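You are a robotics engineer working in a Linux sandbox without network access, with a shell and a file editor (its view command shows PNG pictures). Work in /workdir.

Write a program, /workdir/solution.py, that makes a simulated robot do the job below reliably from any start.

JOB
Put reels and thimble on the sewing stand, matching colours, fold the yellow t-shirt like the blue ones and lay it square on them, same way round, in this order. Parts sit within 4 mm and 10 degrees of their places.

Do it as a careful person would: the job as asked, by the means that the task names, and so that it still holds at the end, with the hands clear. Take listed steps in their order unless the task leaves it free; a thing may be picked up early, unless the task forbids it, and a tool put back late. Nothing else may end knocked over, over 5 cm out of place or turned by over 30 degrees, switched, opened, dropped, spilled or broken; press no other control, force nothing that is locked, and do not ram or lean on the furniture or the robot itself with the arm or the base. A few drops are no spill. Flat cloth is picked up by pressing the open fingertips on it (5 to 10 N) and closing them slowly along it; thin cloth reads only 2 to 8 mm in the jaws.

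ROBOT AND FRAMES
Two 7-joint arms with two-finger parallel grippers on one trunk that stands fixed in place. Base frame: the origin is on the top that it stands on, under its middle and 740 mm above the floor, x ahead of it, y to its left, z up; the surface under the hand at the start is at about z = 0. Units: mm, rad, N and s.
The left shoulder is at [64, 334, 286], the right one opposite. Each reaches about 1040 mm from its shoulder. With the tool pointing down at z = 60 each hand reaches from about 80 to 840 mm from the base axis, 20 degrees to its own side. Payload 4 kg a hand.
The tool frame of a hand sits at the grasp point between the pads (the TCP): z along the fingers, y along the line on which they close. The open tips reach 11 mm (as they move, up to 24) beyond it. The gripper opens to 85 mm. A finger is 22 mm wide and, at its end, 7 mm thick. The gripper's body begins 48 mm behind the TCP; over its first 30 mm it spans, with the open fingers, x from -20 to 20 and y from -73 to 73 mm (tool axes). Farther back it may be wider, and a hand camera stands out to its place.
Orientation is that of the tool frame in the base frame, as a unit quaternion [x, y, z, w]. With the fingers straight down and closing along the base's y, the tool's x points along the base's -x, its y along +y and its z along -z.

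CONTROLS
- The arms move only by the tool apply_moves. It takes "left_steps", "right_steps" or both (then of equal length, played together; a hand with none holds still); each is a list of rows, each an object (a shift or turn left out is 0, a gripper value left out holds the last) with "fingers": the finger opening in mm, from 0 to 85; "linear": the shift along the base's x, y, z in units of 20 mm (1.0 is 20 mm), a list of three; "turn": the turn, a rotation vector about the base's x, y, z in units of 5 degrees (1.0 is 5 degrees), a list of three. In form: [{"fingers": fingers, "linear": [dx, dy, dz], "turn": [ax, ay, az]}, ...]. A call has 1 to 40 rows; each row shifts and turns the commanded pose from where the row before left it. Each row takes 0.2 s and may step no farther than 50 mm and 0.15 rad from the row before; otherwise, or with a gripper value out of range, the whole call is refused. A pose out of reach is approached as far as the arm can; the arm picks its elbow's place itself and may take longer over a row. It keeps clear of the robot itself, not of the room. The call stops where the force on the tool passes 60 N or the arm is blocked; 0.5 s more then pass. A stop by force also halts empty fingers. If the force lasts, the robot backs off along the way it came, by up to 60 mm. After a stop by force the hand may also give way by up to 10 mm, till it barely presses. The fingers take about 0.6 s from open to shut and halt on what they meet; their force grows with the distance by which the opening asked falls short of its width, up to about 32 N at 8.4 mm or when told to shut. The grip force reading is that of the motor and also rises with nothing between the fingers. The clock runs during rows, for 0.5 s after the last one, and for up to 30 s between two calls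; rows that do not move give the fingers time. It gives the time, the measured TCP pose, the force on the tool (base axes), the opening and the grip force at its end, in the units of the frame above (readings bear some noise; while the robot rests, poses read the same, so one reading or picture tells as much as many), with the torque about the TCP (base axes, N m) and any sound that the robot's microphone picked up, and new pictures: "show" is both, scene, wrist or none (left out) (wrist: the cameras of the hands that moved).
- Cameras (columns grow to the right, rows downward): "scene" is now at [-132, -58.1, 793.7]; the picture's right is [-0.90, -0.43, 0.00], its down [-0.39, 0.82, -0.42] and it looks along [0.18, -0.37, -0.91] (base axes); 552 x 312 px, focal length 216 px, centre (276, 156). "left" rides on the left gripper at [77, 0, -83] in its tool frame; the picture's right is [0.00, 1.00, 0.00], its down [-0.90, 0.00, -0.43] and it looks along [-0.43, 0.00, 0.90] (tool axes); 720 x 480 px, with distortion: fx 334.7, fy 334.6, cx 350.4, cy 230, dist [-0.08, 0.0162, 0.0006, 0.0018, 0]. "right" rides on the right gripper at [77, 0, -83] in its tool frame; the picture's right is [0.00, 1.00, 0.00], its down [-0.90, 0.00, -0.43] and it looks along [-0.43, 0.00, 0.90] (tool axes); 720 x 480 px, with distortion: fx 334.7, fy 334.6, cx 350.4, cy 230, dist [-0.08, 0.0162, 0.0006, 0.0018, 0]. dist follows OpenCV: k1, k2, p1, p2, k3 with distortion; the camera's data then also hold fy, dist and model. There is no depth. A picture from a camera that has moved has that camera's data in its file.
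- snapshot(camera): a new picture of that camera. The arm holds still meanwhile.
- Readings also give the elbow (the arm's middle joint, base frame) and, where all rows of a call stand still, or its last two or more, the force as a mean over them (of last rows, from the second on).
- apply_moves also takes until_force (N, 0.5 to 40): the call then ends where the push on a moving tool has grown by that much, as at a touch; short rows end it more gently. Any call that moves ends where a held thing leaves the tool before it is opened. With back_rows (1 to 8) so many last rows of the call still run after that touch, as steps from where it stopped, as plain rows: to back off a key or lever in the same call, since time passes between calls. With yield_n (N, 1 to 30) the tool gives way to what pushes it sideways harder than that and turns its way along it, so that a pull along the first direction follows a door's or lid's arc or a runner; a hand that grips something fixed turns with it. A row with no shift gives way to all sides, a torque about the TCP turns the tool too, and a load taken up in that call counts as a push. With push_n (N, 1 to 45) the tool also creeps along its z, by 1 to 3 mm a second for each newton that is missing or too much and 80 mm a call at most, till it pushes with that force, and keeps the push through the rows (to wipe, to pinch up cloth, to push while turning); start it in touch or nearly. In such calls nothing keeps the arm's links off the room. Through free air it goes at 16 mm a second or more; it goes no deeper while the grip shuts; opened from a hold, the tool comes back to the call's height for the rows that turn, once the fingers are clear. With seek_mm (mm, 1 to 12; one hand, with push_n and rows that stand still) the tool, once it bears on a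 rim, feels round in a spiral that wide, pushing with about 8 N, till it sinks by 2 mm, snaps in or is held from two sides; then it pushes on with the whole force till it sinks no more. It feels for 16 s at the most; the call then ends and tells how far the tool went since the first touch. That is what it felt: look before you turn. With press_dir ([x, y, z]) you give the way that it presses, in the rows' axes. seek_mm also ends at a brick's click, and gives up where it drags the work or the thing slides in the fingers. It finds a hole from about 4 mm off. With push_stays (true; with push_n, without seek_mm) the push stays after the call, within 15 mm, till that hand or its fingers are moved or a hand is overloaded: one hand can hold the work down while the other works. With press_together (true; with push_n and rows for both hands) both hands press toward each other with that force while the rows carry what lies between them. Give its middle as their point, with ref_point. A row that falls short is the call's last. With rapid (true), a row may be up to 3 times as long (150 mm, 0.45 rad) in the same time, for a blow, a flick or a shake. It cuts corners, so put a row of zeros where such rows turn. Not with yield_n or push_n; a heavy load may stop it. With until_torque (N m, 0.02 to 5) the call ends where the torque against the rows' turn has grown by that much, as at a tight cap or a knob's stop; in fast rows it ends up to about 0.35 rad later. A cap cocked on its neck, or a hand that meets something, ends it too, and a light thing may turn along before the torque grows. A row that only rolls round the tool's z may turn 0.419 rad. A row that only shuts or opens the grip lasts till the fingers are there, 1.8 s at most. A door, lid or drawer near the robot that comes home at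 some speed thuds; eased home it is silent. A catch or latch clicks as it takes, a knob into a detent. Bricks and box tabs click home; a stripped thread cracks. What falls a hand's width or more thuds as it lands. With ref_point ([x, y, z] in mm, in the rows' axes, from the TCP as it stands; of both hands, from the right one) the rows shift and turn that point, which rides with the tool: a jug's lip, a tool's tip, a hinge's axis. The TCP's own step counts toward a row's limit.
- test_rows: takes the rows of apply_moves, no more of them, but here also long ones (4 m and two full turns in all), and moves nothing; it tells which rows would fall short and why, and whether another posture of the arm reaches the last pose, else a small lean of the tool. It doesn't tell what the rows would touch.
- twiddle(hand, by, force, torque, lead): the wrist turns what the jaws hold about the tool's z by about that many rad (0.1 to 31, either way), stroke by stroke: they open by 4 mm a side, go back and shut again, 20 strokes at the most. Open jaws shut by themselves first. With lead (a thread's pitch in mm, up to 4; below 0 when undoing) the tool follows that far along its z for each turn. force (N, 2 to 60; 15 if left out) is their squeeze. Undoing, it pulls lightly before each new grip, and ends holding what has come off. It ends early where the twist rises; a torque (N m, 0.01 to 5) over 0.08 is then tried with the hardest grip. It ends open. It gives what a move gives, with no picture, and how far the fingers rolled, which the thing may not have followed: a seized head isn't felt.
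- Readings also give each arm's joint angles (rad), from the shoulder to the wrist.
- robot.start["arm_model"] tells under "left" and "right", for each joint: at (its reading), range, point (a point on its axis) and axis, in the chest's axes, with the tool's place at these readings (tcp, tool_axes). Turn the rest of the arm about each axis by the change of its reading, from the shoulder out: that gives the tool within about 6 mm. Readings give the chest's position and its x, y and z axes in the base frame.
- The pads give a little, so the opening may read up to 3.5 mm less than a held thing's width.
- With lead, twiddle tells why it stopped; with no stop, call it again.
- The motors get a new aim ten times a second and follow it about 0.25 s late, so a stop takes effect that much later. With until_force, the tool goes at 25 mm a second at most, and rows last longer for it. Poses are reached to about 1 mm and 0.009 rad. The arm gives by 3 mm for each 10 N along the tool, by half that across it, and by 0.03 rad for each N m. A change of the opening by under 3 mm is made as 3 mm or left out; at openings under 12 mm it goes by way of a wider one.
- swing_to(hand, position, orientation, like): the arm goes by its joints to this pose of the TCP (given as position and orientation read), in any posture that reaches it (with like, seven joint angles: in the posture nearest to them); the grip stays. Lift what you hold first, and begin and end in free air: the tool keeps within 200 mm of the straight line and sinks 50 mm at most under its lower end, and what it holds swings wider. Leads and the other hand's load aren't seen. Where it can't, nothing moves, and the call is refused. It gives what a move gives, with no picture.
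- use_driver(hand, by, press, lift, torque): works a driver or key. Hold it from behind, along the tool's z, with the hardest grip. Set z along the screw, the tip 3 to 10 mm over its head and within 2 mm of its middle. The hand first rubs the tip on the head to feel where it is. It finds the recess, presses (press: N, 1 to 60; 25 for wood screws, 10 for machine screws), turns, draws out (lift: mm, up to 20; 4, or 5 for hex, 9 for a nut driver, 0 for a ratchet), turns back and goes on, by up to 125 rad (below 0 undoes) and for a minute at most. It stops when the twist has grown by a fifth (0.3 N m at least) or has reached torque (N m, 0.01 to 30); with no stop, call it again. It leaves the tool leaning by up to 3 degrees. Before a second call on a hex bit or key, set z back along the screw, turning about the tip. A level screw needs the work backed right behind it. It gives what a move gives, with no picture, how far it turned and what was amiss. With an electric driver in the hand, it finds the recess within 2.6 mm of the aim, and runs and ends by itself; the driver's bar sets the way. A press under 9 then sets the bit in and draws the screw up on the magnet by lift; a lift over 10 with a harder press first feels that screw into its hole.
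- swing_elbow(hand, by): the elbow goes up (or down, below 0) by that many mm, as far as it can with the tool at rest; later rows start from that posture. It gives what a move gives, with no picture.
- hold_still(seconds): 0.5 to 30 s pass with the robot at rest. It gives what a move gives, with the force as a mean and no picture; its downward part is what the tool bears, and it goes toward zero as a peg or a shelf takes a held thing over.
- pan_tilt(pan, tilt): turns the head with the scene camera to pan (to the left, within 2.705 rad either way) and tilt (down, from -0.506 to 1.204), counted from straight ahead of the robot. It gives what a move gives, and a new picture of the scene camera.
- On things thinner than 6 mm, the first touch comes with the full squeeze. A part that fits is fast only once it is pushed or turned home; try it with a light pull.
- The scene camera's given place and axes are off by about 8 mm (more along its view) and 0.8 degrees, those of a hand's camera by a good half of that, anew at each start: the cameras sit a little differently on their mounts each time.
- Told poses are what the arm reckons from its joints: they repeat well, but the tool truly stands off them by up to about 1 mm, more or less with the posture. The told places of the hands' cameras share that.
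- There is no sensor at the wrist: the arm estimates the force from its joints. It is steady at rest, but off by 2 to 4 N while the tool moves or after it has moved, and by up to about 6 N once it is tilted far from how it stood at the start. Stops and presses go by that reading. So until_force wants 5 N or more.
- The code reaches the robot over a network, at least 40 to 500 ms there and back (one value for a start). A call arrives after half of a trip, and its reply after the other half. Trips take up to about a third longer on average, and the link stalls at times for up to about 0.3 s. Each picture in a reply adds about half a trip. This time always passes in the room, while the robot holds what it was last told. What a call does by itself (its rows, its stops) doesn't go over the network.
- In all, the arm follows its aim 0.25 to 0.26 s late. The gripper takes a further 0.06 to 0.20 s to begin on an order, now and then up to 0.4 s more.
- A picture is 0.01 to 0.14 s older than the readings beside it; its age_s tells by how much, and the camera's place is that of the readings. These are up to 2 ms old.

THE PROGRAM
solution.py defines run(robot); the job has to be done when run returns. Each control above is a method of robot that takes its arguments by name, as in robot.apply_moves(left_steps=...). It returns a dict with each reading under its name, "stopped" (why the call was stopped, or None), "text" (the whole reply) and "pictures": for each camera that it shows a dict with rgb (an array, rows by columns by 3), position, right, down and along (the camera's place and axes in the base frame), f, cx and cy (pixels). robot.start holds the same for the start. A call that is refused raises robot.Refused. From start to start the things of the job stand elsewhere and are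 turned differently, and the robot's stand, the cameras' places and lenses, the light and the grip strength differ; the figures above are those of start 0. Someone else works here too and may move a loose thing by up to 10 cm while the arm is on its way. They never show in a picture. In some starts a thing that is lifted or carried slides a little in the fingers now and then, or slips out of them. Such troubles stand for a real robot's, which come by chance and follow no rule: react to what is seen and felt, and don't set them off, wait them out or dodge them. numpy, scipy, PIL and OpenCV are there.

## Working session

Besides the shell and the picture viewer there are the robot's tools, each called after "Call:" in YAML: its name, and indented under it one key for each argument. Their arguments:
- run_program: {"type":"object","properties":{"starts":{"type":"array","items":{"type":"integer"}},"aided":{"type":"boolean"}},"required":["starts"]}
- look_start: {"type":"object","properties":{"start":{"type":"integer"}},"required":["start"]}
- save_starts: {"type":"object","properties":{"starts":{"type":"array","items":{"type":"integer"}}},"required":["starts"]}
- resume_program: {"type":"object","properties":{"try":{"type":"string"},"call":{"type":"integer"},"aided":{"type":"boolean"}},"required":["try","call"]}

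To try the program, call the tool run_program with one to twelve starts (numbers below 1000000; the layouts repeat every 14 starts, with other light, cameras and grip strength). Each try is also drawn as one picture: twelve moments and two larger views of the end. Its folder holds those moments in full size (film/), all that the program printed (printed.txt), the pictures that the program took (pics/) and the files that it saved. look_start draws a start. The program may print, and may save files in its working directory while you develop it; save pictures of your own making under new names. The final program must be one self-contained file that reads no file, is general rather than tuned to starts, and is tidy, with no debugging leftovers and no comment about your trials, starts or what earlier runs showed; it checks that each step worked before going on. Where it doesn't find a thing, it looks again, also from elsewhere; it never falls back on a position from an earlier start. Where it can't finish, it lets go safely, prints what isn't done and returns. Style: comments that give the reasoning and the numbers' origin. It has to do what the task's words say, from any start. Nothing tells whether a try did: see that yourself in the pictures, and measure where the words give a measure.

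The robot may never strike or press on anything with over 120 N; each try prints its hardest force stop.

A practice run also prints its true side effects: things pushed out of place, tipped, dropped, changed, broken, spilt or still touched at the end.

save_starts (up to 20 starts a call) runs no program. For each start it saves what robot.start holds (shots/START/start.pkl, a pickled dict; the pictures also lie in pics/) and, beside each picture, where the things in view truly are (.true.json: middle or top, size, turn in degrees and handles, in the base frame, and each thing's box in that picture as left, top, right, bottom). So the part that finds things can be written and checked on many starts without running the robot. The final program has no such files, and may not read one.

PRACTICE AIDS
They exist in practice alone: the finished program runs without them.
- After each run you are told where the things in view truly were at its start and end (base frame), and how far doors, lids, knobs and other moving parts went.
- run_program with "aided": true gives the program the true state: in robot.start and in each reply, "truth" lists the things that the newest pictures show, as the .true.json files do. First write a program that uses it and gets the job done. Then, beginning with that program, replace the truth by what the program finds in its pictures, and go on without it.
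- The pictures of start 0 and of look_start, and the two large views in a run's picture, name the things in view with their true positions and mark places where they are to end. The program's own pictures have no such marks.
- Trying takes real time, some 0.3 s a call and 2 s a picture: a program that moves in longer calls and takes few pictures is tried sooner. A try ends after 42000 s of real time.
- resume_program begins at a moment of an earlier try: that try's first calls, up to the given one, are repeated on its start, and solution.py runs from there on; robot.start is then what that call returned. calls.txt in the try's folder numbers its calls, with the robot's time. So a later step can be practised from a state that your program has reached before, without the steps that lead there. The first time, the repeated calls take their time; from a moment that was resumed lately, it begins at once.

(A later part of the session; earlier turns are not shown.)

```bash
cd /workdir && cat src/a_base.py src/b_motion.py
```

```text
from collections import namedtuple
from contextlib import suppress
from copy import copy

import cv2
import numpy as np
from scipy import ndimage
from scipy.optimize import least_squares, linear_sum_assignment
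from scipy.spatial import cKDTree
from scipy.spatial.transform import Rotation as Rot

HANDS = ("left", "right")
OTHER = {"left": "right", "right": "left"}
SIDE = {"left": 1, "right": -1}
X, Y, UP = np.eye(3)


class Trouble(Exception):
    """A step did not work out; the caller looks again and starts it anew."""


# ---------------------------------------------------------------- geometry

def vec(*values):
    return np.array(values, float)


def norm(v):
    return np.linalg.norm(v, axis=-1)


def unit(v):
    v = np.asarray(v, float)
    return v / (norm(v)[..., None] + 1e-12)


def at(p, z=0.0):
    """The point over or under p at height z."""
    return vec(p[0], p[1], z)


def wrap(angle):
    return (angle + np.pi) % (2 * np.pi) - np.pi


def bearing(v):
    return np.arctan2(v[1], v[0])


def toward(angle):
    return vec(np.cos(angle), np.sin(angle), 0)


def pointing(yaw, pitch):
    return np.stack([np.cos(yaw) * np.cos(pitch), np.sin(yaw) * np.cos(pitch), np.sin(pitch)], -1)


def turn(axis, angle):
    return Rot.from_rotvec(unit(axis) * angle).as_matrix()


def turn_between(first, second):
    """Rotation vector, in base axes, that takes one orientation to another."""
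    return Rot.from_matrix(second @ first.T).as_rotvec()


def tool_axes(fingers, camera):
    """Orientation with the fingers along one direction and the camera to the side of another."""
    z = unit(fingers)
    x = unit(camera - z * (z @ camera))
    return np.stack([x, np.cross(z, x), z], 1)


def ring(radius, z=0.0, count=12):
    angles = np.arange(count) * 2 * np.pi / count
    return np.stack([radius * np.cos(angles), radius * np.sin(angles), np.full(count, z, float)], 1)


def combinations(*ranges):
    """One row for each way to take a value from every range."""
    return np.stack(np.meshgrid(*ranges, indexing="ij"), -1).reshape(-1, len(ranges)).astype(float)


def placed(points, poses):
    """The points of a thing that stands at (x, y, yaw); for many poses, one set for each."""
    points, poses = np.asarray(points, float), np.asarray(poses, float)
    x, y, yaw = (poses[..., k].reshape(poses.shape[:-1] + (1,) * (points.ndim - 1)) for k in range(3))
    u, v, w = np.moveaxis(points, -1, 0)
    return np.stack([x + u * np.cos(yaw) - v * np.sin(yaw), y + u * np.sin(yaw) + v * np.cos(yaw), w + 0 * x], -1)


def seen_from(points, pose):
    """The reverse of placed: points in the frame of a thing that stands at (x, y, yaw)."""
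    return (points - at(pose)) @ turn(UP, pose[2])


def cheapest(options):
    return min(options, key=lambda option: option[0])


def climb(score, start, spans, rounds=4):
    """The best of ever finer grids about `start`, and its score."""
    steps = combinations(*[(0, -0.5, 0.5, -1, 1) if span else (0,) for span in spans]) * spans
    for k in range(rounds):
        trials = start + steps * 0.45 ** k
        values = score(trials)
        start = trials[values.argmax()]
    return start, values.max()


# ---------------------------------------------------------------- the arms

TIP = 24.0          # shut fingertips reach this far beyond the TCP (data sheet)
BITE = 17.0         # pinched cloth sits this far beyond the TCP, just inside the tips

# A waypoint: the point `reach` mm along the fingers goes to p.  R is the wished
# orientation; `firm` weighs it about the tool's x, y and z, so that a hand that
# is far out or close to its own base may lean where the step allows it.
# On the way there the wrist may `unwind` from its stop by a whole turn.
Key = namedtuple("Key", "p R fingers firm reach unwind", defaults=(None, None, (1, 1, 1), 0.0, True))
EXACT = (40, 40, 40)


def finger_reach(opening):
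    """How far the tips stand beyond the TCP: they swing on an arc, from 24 mm shut to 11 mm open."""
    return TIP - 13.0 * (opening / 85.0) ** 2.5


def on_mast(z):
    """The middle of the head's mast, which leans back by 1 in 5 (measured in pictures)."""
    return (12 - 0.2 * z) * X + z * UP


class Arm:
    """Kinematics from robot.start["arm_model"], with balls for the arm's bulk."""

    # (link, height in the upright arm above the shoulder, radius), sized from pictures of the arm
    LINK_BALLS = ((1, 105, 50), (1, 210, 48), (2, 315, 48), (2, 421, 58),
                  (3, 525, 46), (3, 630, 42), (4, 735, 48), (5, 810, 42))
    # (x, y, z in the tool frame, radius): flange, its sensor head, gripper body,
    # knuckles, hand camera and, last, the fingers
    TOOL_BALLS = ((0, 0, -165, 44), (55, 25, -165, 24), (55, -25, -165, 24), (-35, 0, -125, 30),
                  (0, 0, -100, 42), (0, 42, -62, 24), (0, -42, -62, 24), (82, 0, -93, 28),
                  (0, 0, -25, 24), (0, 0, 8, 15))

    def __init__(self, hand, model, chest):
        self.side = SIDE[hand]
        self.limits = np.array(model["range"], float)
        self.rest = np.array(model["at"], float)
        self.points = np.array(model["point"]) + chest
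        self.cross = np.array([np.cross(np.eye(3), a) for a in unit(model["axis"])])
        self.tcp = np.array(model["tcp"]) + chest
        self.axes = Rot.from_matrix(np.array(model["tool_axes"]).T).as_matrix()
        self.shoulder = at(self.points[0], self.points[1, 2])
        R, t = (a[0] for a in self._links(np.zeros((1, 7))))
        self.link = np.array([b[0] for b in self.LINK_BALLS] + [6] * len(self.TOOL_BALLS))
        self.radius = np.array([b[-1] for b in self.LINK_BALLS + self.TOOL_BALLS], float)
        self.centres = np.array([R[k].T @ (self.shoulder + h * UP - t[k]) for k, h, _ in self.LINK_BALLS]
                                + [self.tcp + self.axes @ b[:3] for b in self.TOOL_BALLS])

    def _links(self, Q):
        angle = (Q - self.rest)[:, :, None, None]
        R = np.eye(3) + np.sin(angle) * self.cross + (1 - np.cos(angle)) * (self.cross @ self.cross)
        t = self.points[..., None] - R @ self.points[..., None]
        for k in range(1, 7):
            t[:, k] = R[:, k - 1] @ t[:, k] + t[:, k - 1]
            R[:, k] = R[:, k - 1] @ R[:, k]
        return R, t[..., 0]

    def poses(self, Q):
        """TCP, tool axes and ball centres for each row of joint angles."""
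        R, t = self._links(Q)
        balls = (R[:, self.link] @ self.centres[..., None])[..., 0] + t[:, self.link]
        return R[:, 6] @ self.tcp + t[:, 6], R[:, 6] @ self.axes, balls

    def pose(self, q):
        return tuple(a[0] for a in self.poses(q[None]))

    def elbow_up(self, tcp, R):
        """Closed-form posture with the elbow on top; it ignores the links' 12 mm offsets."""
        upper, fore, hand = (norm(a - b) for a, b in ((self.points[3], self.points[1]),
                                                      (self.points[5], self.points[3]),
                                                      (self.tcp, self.points[5])))
        wrist = tcp - hand * R[:, 2] - self.shoulder
        bend = np.arccos(np.clip((wrist @ wrist - upper ** 2 - fore ** 2) / (2 * upper * fore), -0.8, 0.9))
        lift = (np.arctan2(norm(wrist[:2]), wrist[2])
                - np.arctan2(fore * np.sin(bend), upper + fore * np.cos(bend)))
        W = turn(Y, -lift - bend) @ turn(UP, -bearing(wrist)) @ R * (-1, -1, 1)
        q = vec(-self.side * bearing(wrist), lift, 0, bend, self.side * np.arctan2(W[1, 2], W[0, 2]),
                np.arccos(np.clip(W[2, 2], -1, 1)), self.side * np.arctan2(W[2, 1], -W[2, 0]))
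        return np.clip(q, *self.limits.T)


class Room:
    """What the arms keep off: the top, upright cylinders on it, and walls."""

    def __init__(self, arms):
        # x, y, radius, height: the foot of the head's mast with its bracket, and the arms' feet
        self.fixed = [(-40, 0, 35, 120), (25, 0, 45, 120)] + [(*a.shoulder[:2], 55, 340) for a in arms]
        self.things = {}
        self.low, self.high = vec(-2000, -2000), vec(2000, 2000)

    def gap(self, points):
        posts = np.array(self.fixed + [c for group in self.things.values() for c in group], float)
        out = norm(points[..., None, :2] - posts[:, :2]) - posts[:, 2]
        over = points[..., None, 2] - posts[:, 3]
        gap = np.hypot(np.maximum(out, 0), np.maximum(over, 0)) + np.minimum(np.maximum(out, over), 0)
        walls = np.minimum(points[..., :2] - self.low, self.high - points[..., :2])
        return np.minimum(np.minimum(gap.min(-1), walls.min(-1)), norm(points - on_mast(points[..., 2:])) - 28)


class Body:
    """The robot's newest readings, and moves through waypoints for one hand or both."""

    CLEARANCE = 14.0
    ARM_GAP = 38.0      # the robot's own guard stops the arms when this model has them 20 mm apart
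    # Kept from each joint's ends, because the robot places the elbow a little
    # differently from this model.  The upper arm stays off the vertical, the
    # elbow off the stretched arm, and the wrist bends one way only.
    SPARE = np.array([(0.3, 0.3), (2.42, 0.3), (0.5, 0.5), (0.35, 0.1), (0.3, 0.3), (2.4, 0.1), (0.2, 0.2)])

    def __init__(self, robot):
        self.robot = robot
        self.state = dict(robot.start)
        chest = vec(*self.state["chest position"])
        self.arm = {h: Arm(h, self.state["arm_model"][h], chest) for h in HANDS}
        self.room = Room(self.arm.values())
        self.jammed, self.missed = set(), {h: [] for h in HANDS}

    def call(self, control, **arguments):
        reply = getattr(self.robot, control)(**arguments)
        self.state.update(reply)
        return reply

    def position(self, hand, reach=0.0):
        return vec(*self.state[hand + "_position"]) + reach * self.axes(hand)[:, 2]

    def axes(self, hand):
        return Rot.from_quat(self.state[hand + "_orientation"]).as_matrix()

    def joints(self, hand):
        return vec(*self.state[hand + "_joint angles"])

    def opening(self, hand):
        return self.state[hand + "_grip_width"]

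    def force(self, hand):
        return vec(*self.state[hand + "_ft_force"])

    def _strain(self, hand, Q, key, other):
        """Weighted misfits of the postures Q for a waypoint; `other` holds the other arm's balls."""
        arm = self.arm[hand]
        tcp, R, balls = arm.poses(Q)
        twist = Rot.from_matrix(key.R.T @ R).as_rotvec()
        low, high = arm.limits[:, 0] + self.SPARE[:, 0], arm.limits[:, 1] - self.SPARE[:, 1]
        gap = self.room.gap(balls)
        gap[:, :-2] = np.minimum(gap[:, :-2], balls[:, :-2, 2] + 6)
        gap[:, [0, -2, -1]] = np.inf  # the arm is joined to its foot, and the fingers are meant to touch
        tool = slice(len(arm.LINK_BALLS), None)
        own = norm(balls[:, tool, None] - balls[:, None, :3]) - arm.radius[:3]
        gap[:, tool] = np.minimum(gap[:, tool], own.min(-1))
        crowding = [np.maximum(self.CLEARANCE + arm.radius - gap, 0)]
        if other is not None:
            apart = (norm(balls[:, :, None] - other) - arm.radius).min(-1)
            crowding.append(np.maximum(self.ARM_GAP + arm.radius - apart, 0))
        return np.hstack([0.5 * (tcp + key.reach * R[:, :, 2] - key.p), twist * key.firm,
                          30 * (np.maximum(Q - high, 0) + np.minimum(Q - low, 0)),
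                          1.5 * Q[:, 2:3] * (0.25 + np.abs(np.sin(Q[:, 1:2]))), 0.12 * np.hstack(crowding)])

    def _settle(self, hand, q, key, other, rounds):
        """Damped Gauss-Newton steps on the strain; gives the posture and its cost."""
        probe = np.vstack([np.zeros(7), 1e-4 * np.eye(7)])
        shares = vec(0, 0.1, 0.3, 0.6, 1)[:, None]
        for _ in range(rounds):
            strain = self._strain(hand, q + probe, key, other)
            slope = (strain[1:] - strain[0]) / 1e-4
            step = -np.linalg.solve(slope @ slope.T + 0.02 * np.eye(7), slope @ strain[0])
            trials = q + shares * step * min(1, 0.4 / (np.abs(step).max() + 1e-9))
            # The position weighs so much that each trial is first pulled back onto it.
            tcp, R, _ = self.arm[hand].poses(trials)
            aim = strain[0, :3] + (trials - q) @ slope[:, :3]
            trials += (aim - 0.5 * (tcp + key.reach * R[:, :, 2] - key.p)) @ np.linalg.pinv(slope[:, :3], 0.02)
            costs = (self._strain(hand, trials, key, other) ** 2).sum(1)
            q, cost = trials[costs.argmin()], costs.min()
            if costs[0] - cost < 1e-4:
                break
        return q, cost

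    def posture(self, hand, key, near=None, other=None, rounds=20):
        """The best posture for a waypoint and its cost: about the square of the lean it needs, in rad."""
        seeds = [self.arm[hand].elbow_up(key.p - key.reach * key.R[:, 2], key.R)]
        if near is not None and np.abs(near - seeds[0]).max() > 0.7:
            seeds = [near] + seeds * bool(key.unwind or np.abs(near - seeds[0]).max() < np.pi)
        found = [self._settle(hand, q, key, other, rounds) for q in seeds]
        travel = [0 if near is None else 0.01 * norm(q - near) ** 2 for q, _ in found]
        return found[np.argmin([cost + way for (_, cost), way in zip(found, travel)])]

    def balls(self, hand, q=None):
        return self.arm[hand].pose(self.joints(hand) if q is None else q)[2]

    def _postures(self, starts, keys):
        """Postures of both arms at a waypoint for each hand that moves, and what they cost."""
        ends, costs = dict(starts), {}
        for h in keys:
            ends[h] = self.posture(h, keys[h], starts[h])[0]
        for h in list(keys) * len(keys):
            ends[h], costs[h] = self._settle(h, ends[h], keys[h], self.balls(OTHER[h], ends[OTHER[h]]), 6)
        return ends, sum(costs.values())

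    def effort(self, ways, bound=np.inf):
        """How awkward a plan is, up to a bound."""
        postures, total = {h: self.joints(h) for h in HANDS}, 0.0
        for keys in zip(*ways.values()):
            if total > bound:
                break
            ends, cost = self._postures(postures, dict(zip(ways, keys)))
            travel = max(np.abs(ends[h] - postures[h]).max() for h in ways)
            total += cost + 0.01 * travel ** 2 + 0.003 * sum(ends[h][6] ** 2 for h in ways)
            postures = ends
        return total

    def _leg(self, starts, keys, step):
        """Postures, row by row, on the straight way from the postures `starts` to a waypoint for each hand."""
        ends = self._postures(starts, keys)[0]
        ways, count = {}, 1
        for h, key in keys.items():
            tcp, R, _ = self.arm[h].pose(starts[h])
            p, spin = tcp + key.reach * R[:, 2], turn_between(R, self.arm[h].pose(ends[h])[1])
            # The shortest turn may run the wrist into its stop; then the joints show the way.
            halfway = self.arm[h].pose((starts[h] + ends[h]) / 2)[1]
            by_joints = norm(turn_between(turn(spin, norm(spin) / 2) @ R, halfway)) > 0.5
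            ways[h] = p, R, spin, by_joints
            angle = np.abs(ends[h] - starts[h]).max() if by_joints else norm(spin)
            count = int(max(count, np.ceil(norm(key.p - p) / step), np.ceil(angle / 0.13)))
        now, track = dict(starts), []
        for done in range(count):
            share = (done + 1) / count
            for h, (p, R, spin, by_joints) in ways.items():
                wish = (self.arm[h].pose(starts[h] + share * (ends[h] - starts[h]))[1] if by_joints
                        else turn(spin, share * norm(spin)) @ R)
                key = keys[h]._replace(p=p + share * (keys[h].p - p), R=wish, firm=np.maximum(keys[h].firm, 3))
                now[h] = self._settle(h, now[h] + (ends[h] - now[h]) / (count - done), key,
                                      self.balls(OTHER[h], now[OTHER[h]]), 3)[0]
            track.append(dict(now))
        return track

    def rows(self, ways, step=45.0):
        """Rows for apply_moves that take each hand through its list of waypoints."""
        postures = {h: self.joints(h) for h in HANDS}
        last = {h: (self.position(h), self.axes(h)) for h in ways}
        rows = {h: [] for h in ways}
        for keys in zip(*ways.values()):
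            keys = {h: k if k.R is not None else k._replace(R=last[h][1]) for h, k in zip(ways, keys)}
            origin = {h: last[h][0] + k.reach * last[h][1][:, 2] for h, k in keys.items()}
            track = self._leg(postures, keys, step)
            for index, postures in enumerate(track):
                steps = {}
                for h, key in keys.items():
                    R = self.arm[h].pose(postures[h])[1]
                    if index == len(track) - 1 and norm(turn_between(R, key.R)) < 0.01:
                        R = key.R
                    tcp = origin[h] + (index + 1) / len(track) * (key.p - origin[h]) - key.reach * R[:, 2]
                    steps[h] = tcp - last[h][0], turn_between(last[h][1], R)
                    last[h] = tcp, R
                # A row may step 50 mm and 0.15 rad, in units of 20 mm and 5 degrees.
                parts = int(max(max(norm(s) / 49.5, norm(w) / 0.149) for s, w in steps.values())) + 1
                for h, (shift, spin) in steps.items():
                    row = {"linear": (shift / parts / 20).tolist(), "turn": (np.degrees(spin) / parts / 5).tolist()}
                    if keys[h].fingers is not None:
                        row["fingers"] = float(keys[h].fingers)
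                    rows[h] += [row] * parts
        return rows

    def play(self, rows, show="none", **options):
        """Runs rows, at most 40 or about 70 degrees of turning to a call; a stop not asked for is a trouble.
        The reply lists under "short" the hands that fell behind, which ends the rows too."""
        count = len(next(iter(rows.values())))
        turning = max(sum(norm(row.get("turn", [0])) for row in r) for r in rows.values())
        for some in np.array_split(np.arange(count), max(-(-count // 40), round(turning / 14))):
            for hand in rows if turning > 1 else ():
                self.raise_elbow(hand)
            aims = {h: self.position(h) + 20 * sum(vec(*r[k].get("linear", [0])) for k in some) for h, r in rows.items()}
            reply = self.call("apply_moves", **{h + "_steps": [r[k] for k in some] for h, r in rows.items()},
                              show=show if some[-1] == count - 1 else "none", **options)
            short = [h for h in rows if norm(self.position(h) - aims[h]) > 25]
            if reply["stopped"]:
                self.jammed.update(h for h in rows if "blocked" in reply["stopped"])
                if "until_force" not in options and "push_n" not in options:
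                    raise Trouble(reply["stopped"])
            if reply["stopped"] or short:
                break
        return {**reply, "short": short}

    def raise_elbow(self, hand, limit=0.42):
        """Turns of the tool swing the elbow sideways, while the plans count on it being within 10 cm of the top."""
        q = self.joints(hand)
        if abs(q[2]) * (0.25 + abs(np.sin(q[1]))) > limit:
            self.call("swing_elbow", hand=hand, by=150)
            q = self.joints(hand)
            if q[1] < 0 and abs(q[2]) > 1.2:
                self.jammed.add(hand)
                raise Trouble(f"the {hand} elbow went up on the far side of its shoulder")

    def move(self, ways, step=45.0, **options):
        """Takes each hand through its waypoints.  If one falls behind, an elbow may be in its way."""
        ways = {h: [way] if isinstance(way, Key) else way for h, way in ways.items()}
        for elbows in ((), HANDS):
            for hand in elbows:
                self.raise_elbow(hand, 0.12)
            reply = self.play(self.rows(ways, step), **options)
            if not reply["short"]:
                return reply
        for hand in reply["short"]:
            self.jammed.add(hand)
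            self.missed[hand].append(ways[hand][-1].p)
        raise Trouble(f"the {hand} hand did not get where it should")

    def _snags(self, hand, way):
        """How deep the arm would cut into a margin of 6 mm around anything, row by row."""
        arm, postures, depths = self.arm[hand], {h: self.joints(h) for h in HANDS}, []
        other = self.balls(OTHER[hand])
        for key in way:
            for postures in self._leg(postures, {hand: key}, 45.0):
                balls = self.balls(hand, postures[hand])
                gap = np.minimum(self.room.gap(balls), (norm(balls[:, None] - other) - arm.radius).min(1))
                # The robot's own guard stops a hand some 35 mm sooner at the foot of its arm.
                foot = norm(balls[:, :2] - arm.shoulder[:2]) - 90 + np.maximum(balls[:, 2] - 340, 0)
                gap[len(arm.LINK_BALLS):] = np.minimum(gap, foot)[len(arm.LINK_BALLS):]
                cramped = 0.05 * max(230 - norm(balls[-1, :2] - arm.shoulder[:2]), 0)  # the arm is folded up tight there
                depths.append(np.maximum(arm.radius + 6 - gap, 0)[1:].max() + cramped)
        return depths

    def travel(self, hand, *keys, **options):
        """A move that goes round whatever stands in the straight way to its first waypoint."""
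        here, goal = self.position(hand), keys[0].p
        halfway = self.arm[hand].pose((self.joints(hand) + self.posture(hand, keys[0])[0]) / 2)
        aside, best = unit(np.cross(UP, goal - here)), ([], self._snags(hand, keys[:1]))
        vias = [at(halfway[0], max(here[2], goal[2])), at(halfway[0], 380)]
        for via in vias + [(here + goal) / 2 + d * aside + 40 * UP for d in (110, -110, 240, -240)]:
            if any(best[1]):
                detour = [Key(via, halfway[1], keys[0].fingers)]
                best = min(best, (detour, self._snags(hand, detour + [keys[0]])), key=lambda way: sum(way[1]))
        if max(best[1]) > max(best[1][0], min(best[1][-1], 35), 16):  # the balls are 10 mm bulkier than the arm
            raise Trouble(f"there is no free way for the {hand} hand")
        return self.move({hand: best[0] + list(keys)}, **options)

    def rest(self, hand, outward=0.1, reach=450, height=380):
        way = toward(SIDE[hand] * outward)
        return Key(at(self.arm[hand].shoulder + reach * way, height), tool_axes(-UP, way))

    def make_way(self, hand, keys):
        """Takes the other arm out of the room that this one needs at these waypoints."""
        other, radius = OTHER[hand], self.arm[hand].radius
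        needed = np.array([self.balls(hand, self.posture(hand, key)[0]) for key in keys])

        def gap(q):
            return (norm(needed[:, :, None] - self.balls(other, q)) - radius - radius[:, None]).min()

        if gap(None) < 110:
            rests = [self.rest(other, a, *place) for a in (-0.3, 0.1, 0.5, 0.9) for place in ((300, 450), (450, 380))]
            costs = [cost + max(130 - gap(q), 0) / 100 + 0.01 * norm(q - self.joints(other))
                     for q, cost in (self.posture(other, rest, other=self.balls(hand)) for rest in rests)]
            self.travel(other, rests[np.argmin(costs)])

    def unjam(self):
        """Brings an arm that rows could not move on back to rest by its joints."""
        while self.jammed:
            hand = self.jammed.pop()
            rest = self.rest(hand)
            for _ in range(3):
                away = 25 * unit(at(self.position(hand) - self.arm[hand].shoulder)) + 35 * UP
                self.call("apply_moves", **{hand + "_steps": [{"linear": (away / 20).tolist()}] * 2})
                with suppress(self.robot.Refused):
                    self.call("swing_to", hand=hand, position=rest.p.tolist(), like=self.posture(hand, rest)[0].tolist(),
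                              orientation=Rot.from_matrix(rest.R).as_quat().tolist())
                    break

    def persist(self, step):
        """Does a step, and does it anew after a trouble."""
        for _ in range(3):
            self.unjam()
            with suppress(Trouble):
                return step()
        raise Trouble("the arms do not get free")

    def shift(self, shifts, step=45.0, fingers=None, **options):
        """A straight move of each hand by its own vector, without a turn."""
        count = int(max(norm(s) for s in shifts.values()) / step) + 1
        grip = {} if fingers is None else {"fingers": float(fingers)}
        return self.play({h: [{"linear": (s / count / 20).tolist(), **grip}] * count
                          for h, s in shifts.items()}, **options)

    def grip(self, hands, *openings):
        """Takes the fingers through the openings given, a row for each."""
        return self.play({h: [{"fingers": float(w)} for w in openings] for h in hands})
```

```bash
cd /workdir && cat src/c_camera.py src/e_scene.py
```

```text
# ---------------------------------------------------------------- cameras

# What a pixel shows, as bits so that a test can allow several; 0 is a hidden pixel.
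GREY, DARK, WOOD, BROWN, RED, GREEN, BLUE, YELLOW = (1 << k for k in range(8))
ANY = 255


def kinds(colour):
    """Sorts colours by limits that lie midway between those of the things of the job."""
    red, green, light = np.moveaxis(colour, -1, 0)
    woody = (red > 0.09) & (red + green > 0.24)
    yellow = (green - 1.5 * red > 0.24) & (red > -0.05) & (green > 0.3)  # cloth and brass: less red than wood
    return np.uint8(np.select(
        [green < -0.22, red - green > 0.3, yellow, (red < -0.12) & (green > 0.02),
         woody & (light > -0.25), woody, light < -0.6],
        [BLUE, RED, YELLOW, GREEN, WOOD, BROWN, DARK], GREY))


def sample(image, uv):
    """Bilinear samples of a picture at an array of (column, row) pairs."""
    grid = np.float32(uv).reshape(len(uv), -1, 2)
    values = cv2.remap(image, grid, None, cv2.INTER_LINEAR, borderMode=cv2.BORDER_REPLICATE)
    return values.reshape(uv.shape[:-1] + image.shape[2:])


def outline(corners, spacing, closed=True):
    """Evenly spread points along a polygon, and the direction of the edge at each."""
    corners = np.asarray(corners, float)
    points, directions = [], []
    for a, b in zip(corners, np.roll(corners, -1, 0) if closed else corners[1:]):
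        count = max(int(round(norm(b - a) / spacing)), 1)
        points += [a + (b - a) * (k + 0.5) / count for k in range(count)]
        directions += [unit(b - a)] * count
    return np.array(points), np.array(directions)


class View:
    """A picture with its camera's pose and lens."""

    def __init__(self, picture):
        self.rgb = np.float32(picture["rgb"])
        self.eye = vec(*picture["position"])
        self.R = Rot.from_matrix(np.array([picture[k] for k in ("right", "down", "along")]).T).as_matrix()
        self.focal = vec(picture["f"], picture.get("fy", picture["f"]))
        self.centre = vec(picture["cx"], picture["cy"])
        self.dist = vec(*picture.get("dist", [0] * 5))
        # Colours are kept as log(R/G), log(G/B) and log brightness, each taken
        # against the picture's grey parts: that removes colour cast and exposure.
        logs = np.log(cv2.GaussianBlur(self.rgb, (0, 0), 0.8) + 4)
        self.colour = np.dstack([logs[..., 0] - logs[..., 1], logs[..., 1] - logs[..., 2], logs.max(2)])
        some = self.colour[::4, ::4].reshape(-1, 3)
        grey = some[(np.abs(some[:, :2]).max(1) < 0.25) & (some[:, 2] > np.percentile(some[:, 2], 30))]
        self.colour -= np.median(grey, 0) if len(grey) > 200 else np.float32([0, 0, 4.9])
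        self.kinds = np.pad(kinds(self.colour)[3:-3, 3:-3], 3)

    def corrected(self, fix):
        """The same picture from a camera that is shifted by fix[:3] and turned by fix[3:] in its own axes."""
        view = copy(self)
        view.eye = self.eye + self.R @ fix[:3]
        view.R = self.R @ Rot.from_rotvec(fix[3:]).as_matrix()
        return view

    def _bend(self, xy):
        k1, k2, p1, p2, k3 = self.dist
        x, y = xy[..., 0], xy[..., 1]
        r = np.minimum(x * x + y * y, 4)  # the polynomial only holds inside the picture
        radial = r * (k1 + r * (k2 + r * k3))
        return np.stack([x * radial + 2 * p1 * x * y + p2 * (r + 2 * x * x),
                         y * radial + 2 * p2 * x * y + p1 * (r + 2 * y * y)], -1)

    def project(self, points):
        local = (points - self.eye) @ self.R
        xy = np.clip(local[..., :2] / np.maximum(local[..., 2:], 1e-3), -8, 8)
        return (xy + self._bend(xy)) * self.focal + self.centre

    def rays(self, uv):
        xy = bent = (np.asarray(uv, float) - self.centre) / self.focal
        for _ in range(6):
            xy = bent - self._bend(xy)
        return unit(np.concatenate([xy, np.ones_like(xy[..., :1])], -1) @ self.R.T)

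    def ground(self, uv, z=0.0):
        """The points at height z that these pixels show."""
        rays = self.rays(uv)
        return self.eye + rays * (z - self.eye[2]) / np.minimum(rays[..., 2:], -0.05)

    def shows(self, uv):
        """The kind of each pixel."""
        height, width = self.kinds.shape
        return self.kinds[np.clip(np.int32(uv[..., 1] + 0.5), 0, height - 1),
                          np.clip(np.int32(uv[..., 0] + 0.5), 0, width - 1)]

    def cover(self, corners):
        """Hides what lies behind a convex thing."""
        ahead = corners[(corners - self.eye) @ self.R[:, 2] > 5]
        if len(ahead) > 2:
            cv2.fillConvexPoly(self.kinds, cv2.convexHull(np.int32(self.project(ahead))), 0)

    def hide(self, centres, radii):
        """Hides what lies behind a chain of balls."""
        depth = (centres - self.eye) @ self.R[:, 2]
        ring = np.array([toward(a) for a in np.arange(0, 6.2, 0.5)])
        for k in range(len(centres) - 1):
            if depth[k:k + 2].min() > 40:
                rims = [c + r * ring @ tool_axes(c - self.eye, self.R[:, 0]).T
                        for c, r in zip(centres[k:k + 2], radii[k:k + 2])]
                self.cover(np.vstack(rims))


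# A hand camera is off by about 4.5 mm and 0.45 degrees (data sheet).
MOUNT_ERROR = vec(4.5, 4.5, 6, 0.008, 0.008, 0.008)
# Edges of one wide-open finger in the tool frame, each running so that the lighter
# side is on the same hand.  The finger is 22 mm wide and 7 mm thick, stands
# 42.5 mm off the axis and ends 11 mm beyond the TCP; its corners are rounded by
# about 0.7 mm.  The first three edges frame its light flank beside 2 mm of rubber;
# the others are the rubber's outline.
PAD_EDGES = (((10.3, 49.8, -0.6), (10.3, 49.8, -24.6)), ((10.3, 49, -25.6), (10.3, 45, -25.6)),
             ((10.3, 44.55, -24.6), (10.3, 44.55, 7.4)),
             ((6.3, 42.5, 10.4), (-6.7, 42.5, 10.4)), ((-11, 42.7, 4.4), (-11, 42.7, -24.6)))


def mount_fix(view, light, tcp, R):
    """How a hand camera truly sits, from where the dark pads are in `light`, its mean log picture."""
    share = np.linspace(0, 1, 10)[:, None]
    edges = np.array([vec(*a) + share * (vec(*b) - a) for a, b in PAD_EDGES])
    pads = [tcp + (edges * (1, side, 1)) @ R.T for side in (1, -1)]

    def refine(fix):
        for span, step in ((42, 1.0), (4, 0.25), (1.5, 0.125)):
            shifts = np.mgrid[-span:span + step:step, -span:span + step:step].reshape(2, -1).T[:, None]
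            found, total = [], 0
            for side, pad in zip((1, -1), pads):
                uv = view.corrected(fix).project(pad)
                outward = (side * unit(np.gradient(uv, axis=1))[..., ::-1] * (-1, 1)).reshape(-1, 2)
                spots = uv.reshape(-1, 2) + shifts
                contrast = sample(light, spots + 1.2 * outward) - sample(light, spots - 1.2 * outward)
                scores = (contrast / np.sqrt(np.abs(contrast) + 0.05)).sum(1)
                found.append(spots[scores.argmax()].mean(0))
                total += scores.max()

            def misfit(x):
                shown = [view.corrected(x * MOUNT_ERROR).project(pad).mean((0, 1)) for pad in pads]
                return np.append((np.array(shown) - found) / 0.4, x)

            fix = least_squares(misfit, fix / MOUNT_ERROR).x * MOUNT_ERROR
        return -total, fix

    # A shift along the view changes the pads' size, which sliding the edges about cannot undo.
    return cheapest(refine(vec(0, 0, along, 0, 0, 0)) for along in (-10, 0, 10))[1]


class Eyes:
    """Takes pictures, corrects the hand cameras' poses and masks the robot itself."""

    def __init__(self, body):
        self.body = body
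        self.lights = {h: [] for h in HANDS}
        self.fix = {h: np.zeros(6) for h in HANDS}
        self.leaflet = np.zeros((0, 3))
        for hand in HANDS:
            self.view(hand, body.state["pictures"][hand])

    def look(self, camera):
        return self.view(camera, self.body.call("snapshot", camera=camera)["pictures"][camera])

    def view(self, camera, picture):
        body, view = self.body, View(picture)
        if camera in HANDS:
            tcp, R, half = body.position(camera), body.axes(camera), body.opening(camera) / 2
            if half > 42 and len(self.lights[camera]) < 6:
                # In the mean of several pictures the background blurs and the pads stay sharp.
                self.lights[camera].append(view.colour[..., 2])
                self.fix[camera] = mount_fix(view, np.mean(self.lights[camera], 0), tcp, R)
            view = view.corrected(self.fix[camera])
            for side in (1, -1):
                finger = np.array([(0, half + 4, finger_reach(2 * half) - 6), (0, half + 7, -22),
                                   (0, half + 10, -40), (0, 50, -70), (0, 0, -75)])
                view.hide(tcp + (finger * (1, side, 1)) @ R.T, (13, 15, 20, 30, 36))
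            view.kinds[430:] = 0
        for hand, arm in body.arm.items():
            balls = body.balls(hand)
            chain = [0, 3, 6] if hand == camera else [0, 3, 6, 8, 12, 15, 13, 14, 16, 17]
            view.hide(np.vstack([at(arm.shoulder, 30), arm.shoulder, balls[chain]]),
                      np.append((50, 55), arm.radius[chain] + 12))
        view.hide(np.array([(25, 0, 40), (10, 0, 110), *map(on_mast, (200, 450, 650))]), (62, 62, 28, 28, 28))
        view.cover(self.leaflet)
        return view


class Plan:
    """A view from straight above, put together from pictures, of what lies at one height."""

    BEND = 20.0     # radius with which the shirt hangs over an edge

    def __init__(self, views, middle, half, cell=2.0, z=4.0, brink=np.inf):
        self.cell, self.z = cell, z
        self.corner = middle[:2] - half
        counts = np.int_(2 * np.broadcast_to(half, 2) / cell)
        self.points = self.world(np.mgrid[:counts[0], :counts[1]].T)
        self.colour = np.zeros(self.points.shape, np.float32)
        best = np.zeros(self.points.shape[:2])
        # What hangs down beyond x = brink is drawn as if it lay flat.
        over = np.maximum(self.points[..., :1] - brink, 0)
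        angle = np.minimum(over / self.BEND, np.pi / 2)
        normals = np.sin(angle) * X + np.cos(angle) * UP
        surface = self.points + self.BEND * (normals - UP) - over * X - (over - self.BEND * angle) * UP
        for view in views:
            uv, sight = view.project(surface), view.eye - surface
            sharpness = view.focal[0] * np.maximum((sight * normals).sum(-1), 0) ** 2 / norm(sight) ** 3
            sharpness *= view.shows(uv) > 0
            self.colour[sharpness > best] = sample(view.colour, uv)[sharpness > best]
            best = np.maximum(best, sharpness)
        self.kinds = kinds(self.colour) * (best > 0)

    def world(self, cells):
        xy = self.corner + self.cell * np.asarray(cells, float)
        return np.concatenate([xy, np.full_like(xy[..., :1], self.z)], -1)

    def cells(self, points):
        return (points[..., :2] - self.corner) / self.cell

    def patch(self, mask):
        """The largest connected part of a mask, without holes."""
        labels, count = ndimage.label(ndimage.binary_opening(mask))
        if not count:
            return labels > 0
        return ndimage.binary_fill_holes(labels == np.bincount(labels[labels > 0]).argmax())

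    def contour(self, mask):
        found = cv2.findContours(np.uint8(mask), cv2.RETR_EXTERNAL, cv2.CHAIN_APPROX_NONE)[0]
        return self.world(max(found, key=len)[:, 0])


# ---------------------------------------------------------------- the survey

YAWS = np.arange(16) * np.pi / 8
DOWN = tool_axes(-UP, X)
CAMERA = vec(77, 0, -83)    # a hand camera's place in its tool frame


def leaning(yaw, lean=0.0):
    """Fingers down with the camera toward `yaw`; a lean swings the fingers to the camera's side and lifts it."""
    return turn(UP, yaw) @ turn(Y, -lean) @ DOWN


def viewpoint(spot, R, angle, distance, fingers=None):
    """The hand's place from which its camera sees a spot this far off the fingers' direction."""
    return Key(spot - R @ (CAMERA + distance * vec(-np.sin(angle), 0, np.cos(angle))), R, fingers)


def grip_cost(body, hand, key):
    """How awkward a grip is for the arm, and for the open fingers between other things."""
    q, cost = body.posture(hand, key, rounds=6)
    cost += 2 * sum(norm(p - key.p) < 60 for p in body.missed[hand])
    pads = key.p + np.outer((0.5, -0.5), (key.fingers + 8) * key.R[:, 1])
    return cost + 0.01 * q[6] ** 2 + 0.005 * (np.maximum(22 - body.room.gap(pads), 0) ** 2).sum()


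class Scene:
    """The robot with what it knows of the top and the larger things on it."""

    def __init__(self, robot):
        self.body = Body(robot)
        self.eyes = Eyes(self.body)
        self.table, self.cloth = None, {}

    def explore(self):
        """Finds the top with the head alone, so that the hands know where they may go to look closer."""
        room = self.body.room
        sweep = [self.eyes.view("scene", self.body.call("pan_tilt", pan=pan, tilt=1.15)["pictures"]["scene"])
                 for pan in (-1.1, 1.1, 0)]
        self.table = Table(sweep)
        room.low, room.high = self.table.walls
        views = self.survey()
        self.table = Table(sweep + views)
        room.low, room.high = self.table.walls
        leaflet = find_leaflet(sweep + views, self.table)
        if leaflet is not None:
            # Its print shows a stand and reels, so it is masked in every picture.
            self.eyes.leaflet = placed(LEAFLET_BULK, leaflet)
            rows = ((25, 30, 75), (75, 35, 170), (150, 50, 270))  # from the foot: distance, radius, height
            room.things["leaflet"] = [(*placed((along, back, 0), leaflet)[:2], radius, height)
                                      for back, radius, height in rows for along in range(-180, 181, 45)]
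            for view in views:
                view.cover(self.eyes.leaflet)
        self.note_cloth(views)
        return views

    def survey(self, variant=0):
        """Pictures of the whole top from four places along it; each variant looks from other sides."""
        (_, right), (front, left) = self.table.edges
        x = np.clip(front - 110, 330, 400) - (0, 50, 50, -60)[variant % 4]
        stations = np.linspace(left - 190, right + 190, 4)
        views = []
        for ys in (stations[1::2], stations[::2]):
            yaw = (0, 1.1, -1.1, 0)[variant % 4]
            lean = 0.45 - np.arctan2(x + CAMERA[0] - self.table.middle[0], 500) if yaw == 0 else 0.15
            reply = self.body.move({h: Key(vec(x, y, 420), leaning(yaw, lean), 85) for h, y in zip(HANDS, ys)},
                                   show="wrist")
            views += [self.eyes.view(h, reply["pictures"][h]) for h in HANDS]
        return views

    def note_cloth(self, views):
        """Tells the planner where the shirts lie."""
        plan = Plan(views, self.table.middle, np.ptp(self.table.edges, axis=0) / 2, cell=6.0, z=20.0)
        for name, kind, height in (("pile", BLUE, 45), ("shirt", YELLOW, 65)):
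            patch = plan.patch(plan.kinds == kind)
            if patch.any():
                rim = plan.contour(patch)[::4]
                self.cloth[name] = rim.mean(0)
                self.body.room.things[name] = [(*(p + 12 * unit(rim.mean(0) - p))[:2], 15, height) for p in rim]

    def open_spot(self, hand, near):
        """A place on the bare top, in easy reach of a hand and not far from a point."""
        spots = self.table.spots(20)
        free = np.minimum(self.body.room.gap(spots), self.table.inside(spots) + 30)
        stretch = np.abs(norm(spots - at(self.body.arm[hand].shoulder)) - 420)
        return spots[np.argmin(0.3 * stretch + 0.05 * norm(spots - near) - np.minimum(free, 110))]

    def look_from(self, hand, *keys):
        return self.eyes.view(hand, self.body.travel(hand, *keys, show="wrist")["pictures"][hand])

    def look_at(self, spot, slant, distance, sides=YAWS, aims=(0.45, 0.15)):
        """A picture of a spot, `slant` rad off the vertical, from as near to one of some sides as an arm can."""
        options = []
        for hand in sorted(HANDS, key=lambda h: norm(self.body.arm[h].shoulder - spot)):
            if not options or cheapest(options)[0] > 0.6:
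                for yaw in sides[0] + YAWS[::2]:
                    for R, angle in zip((leaning(yaw, aims[0] - slant), leaning(yaw + np.pi, aims[1] + slant)), aims):
                        # Where the hand has to lean, it is placed anew so that the spot stays in the picture.
                        q, cost = self.body.posture(hand, viewpoint(spot, R, angle, distance), rounds=8)
                        key = viewpoint(spot, self.body.arm[hand].pose(q)[1], angle, distance, 85)
                        cost += grip_cost(self.body, hand, key) + 0.5 * np.abs(wrap(yaw - vec(*sides))).min() ** 2
                        options.append((cost + 0.02 * norm(turn_between(self.body.axes(hand), R)), hand, key))
        _, hand, key = cheapest(options)
        self.body.make_way(hand, [key])
        return self.look_from(hand, key)

    def overlook(self, spot):
        """A picture from each hand; together they show 48 by 100 cm about a spot, clear of the fingers."""
        keys = {h: viewpoint(at(spot) + SIDE[h] * 140 * Y, DOWN, 0.33, 490, 85) for h in HANDS}
        reply = self.body.move(keys, show="wrist")
        return [self.eyes.view(h, reply["pictures"][h]) for h in HANDS]
```

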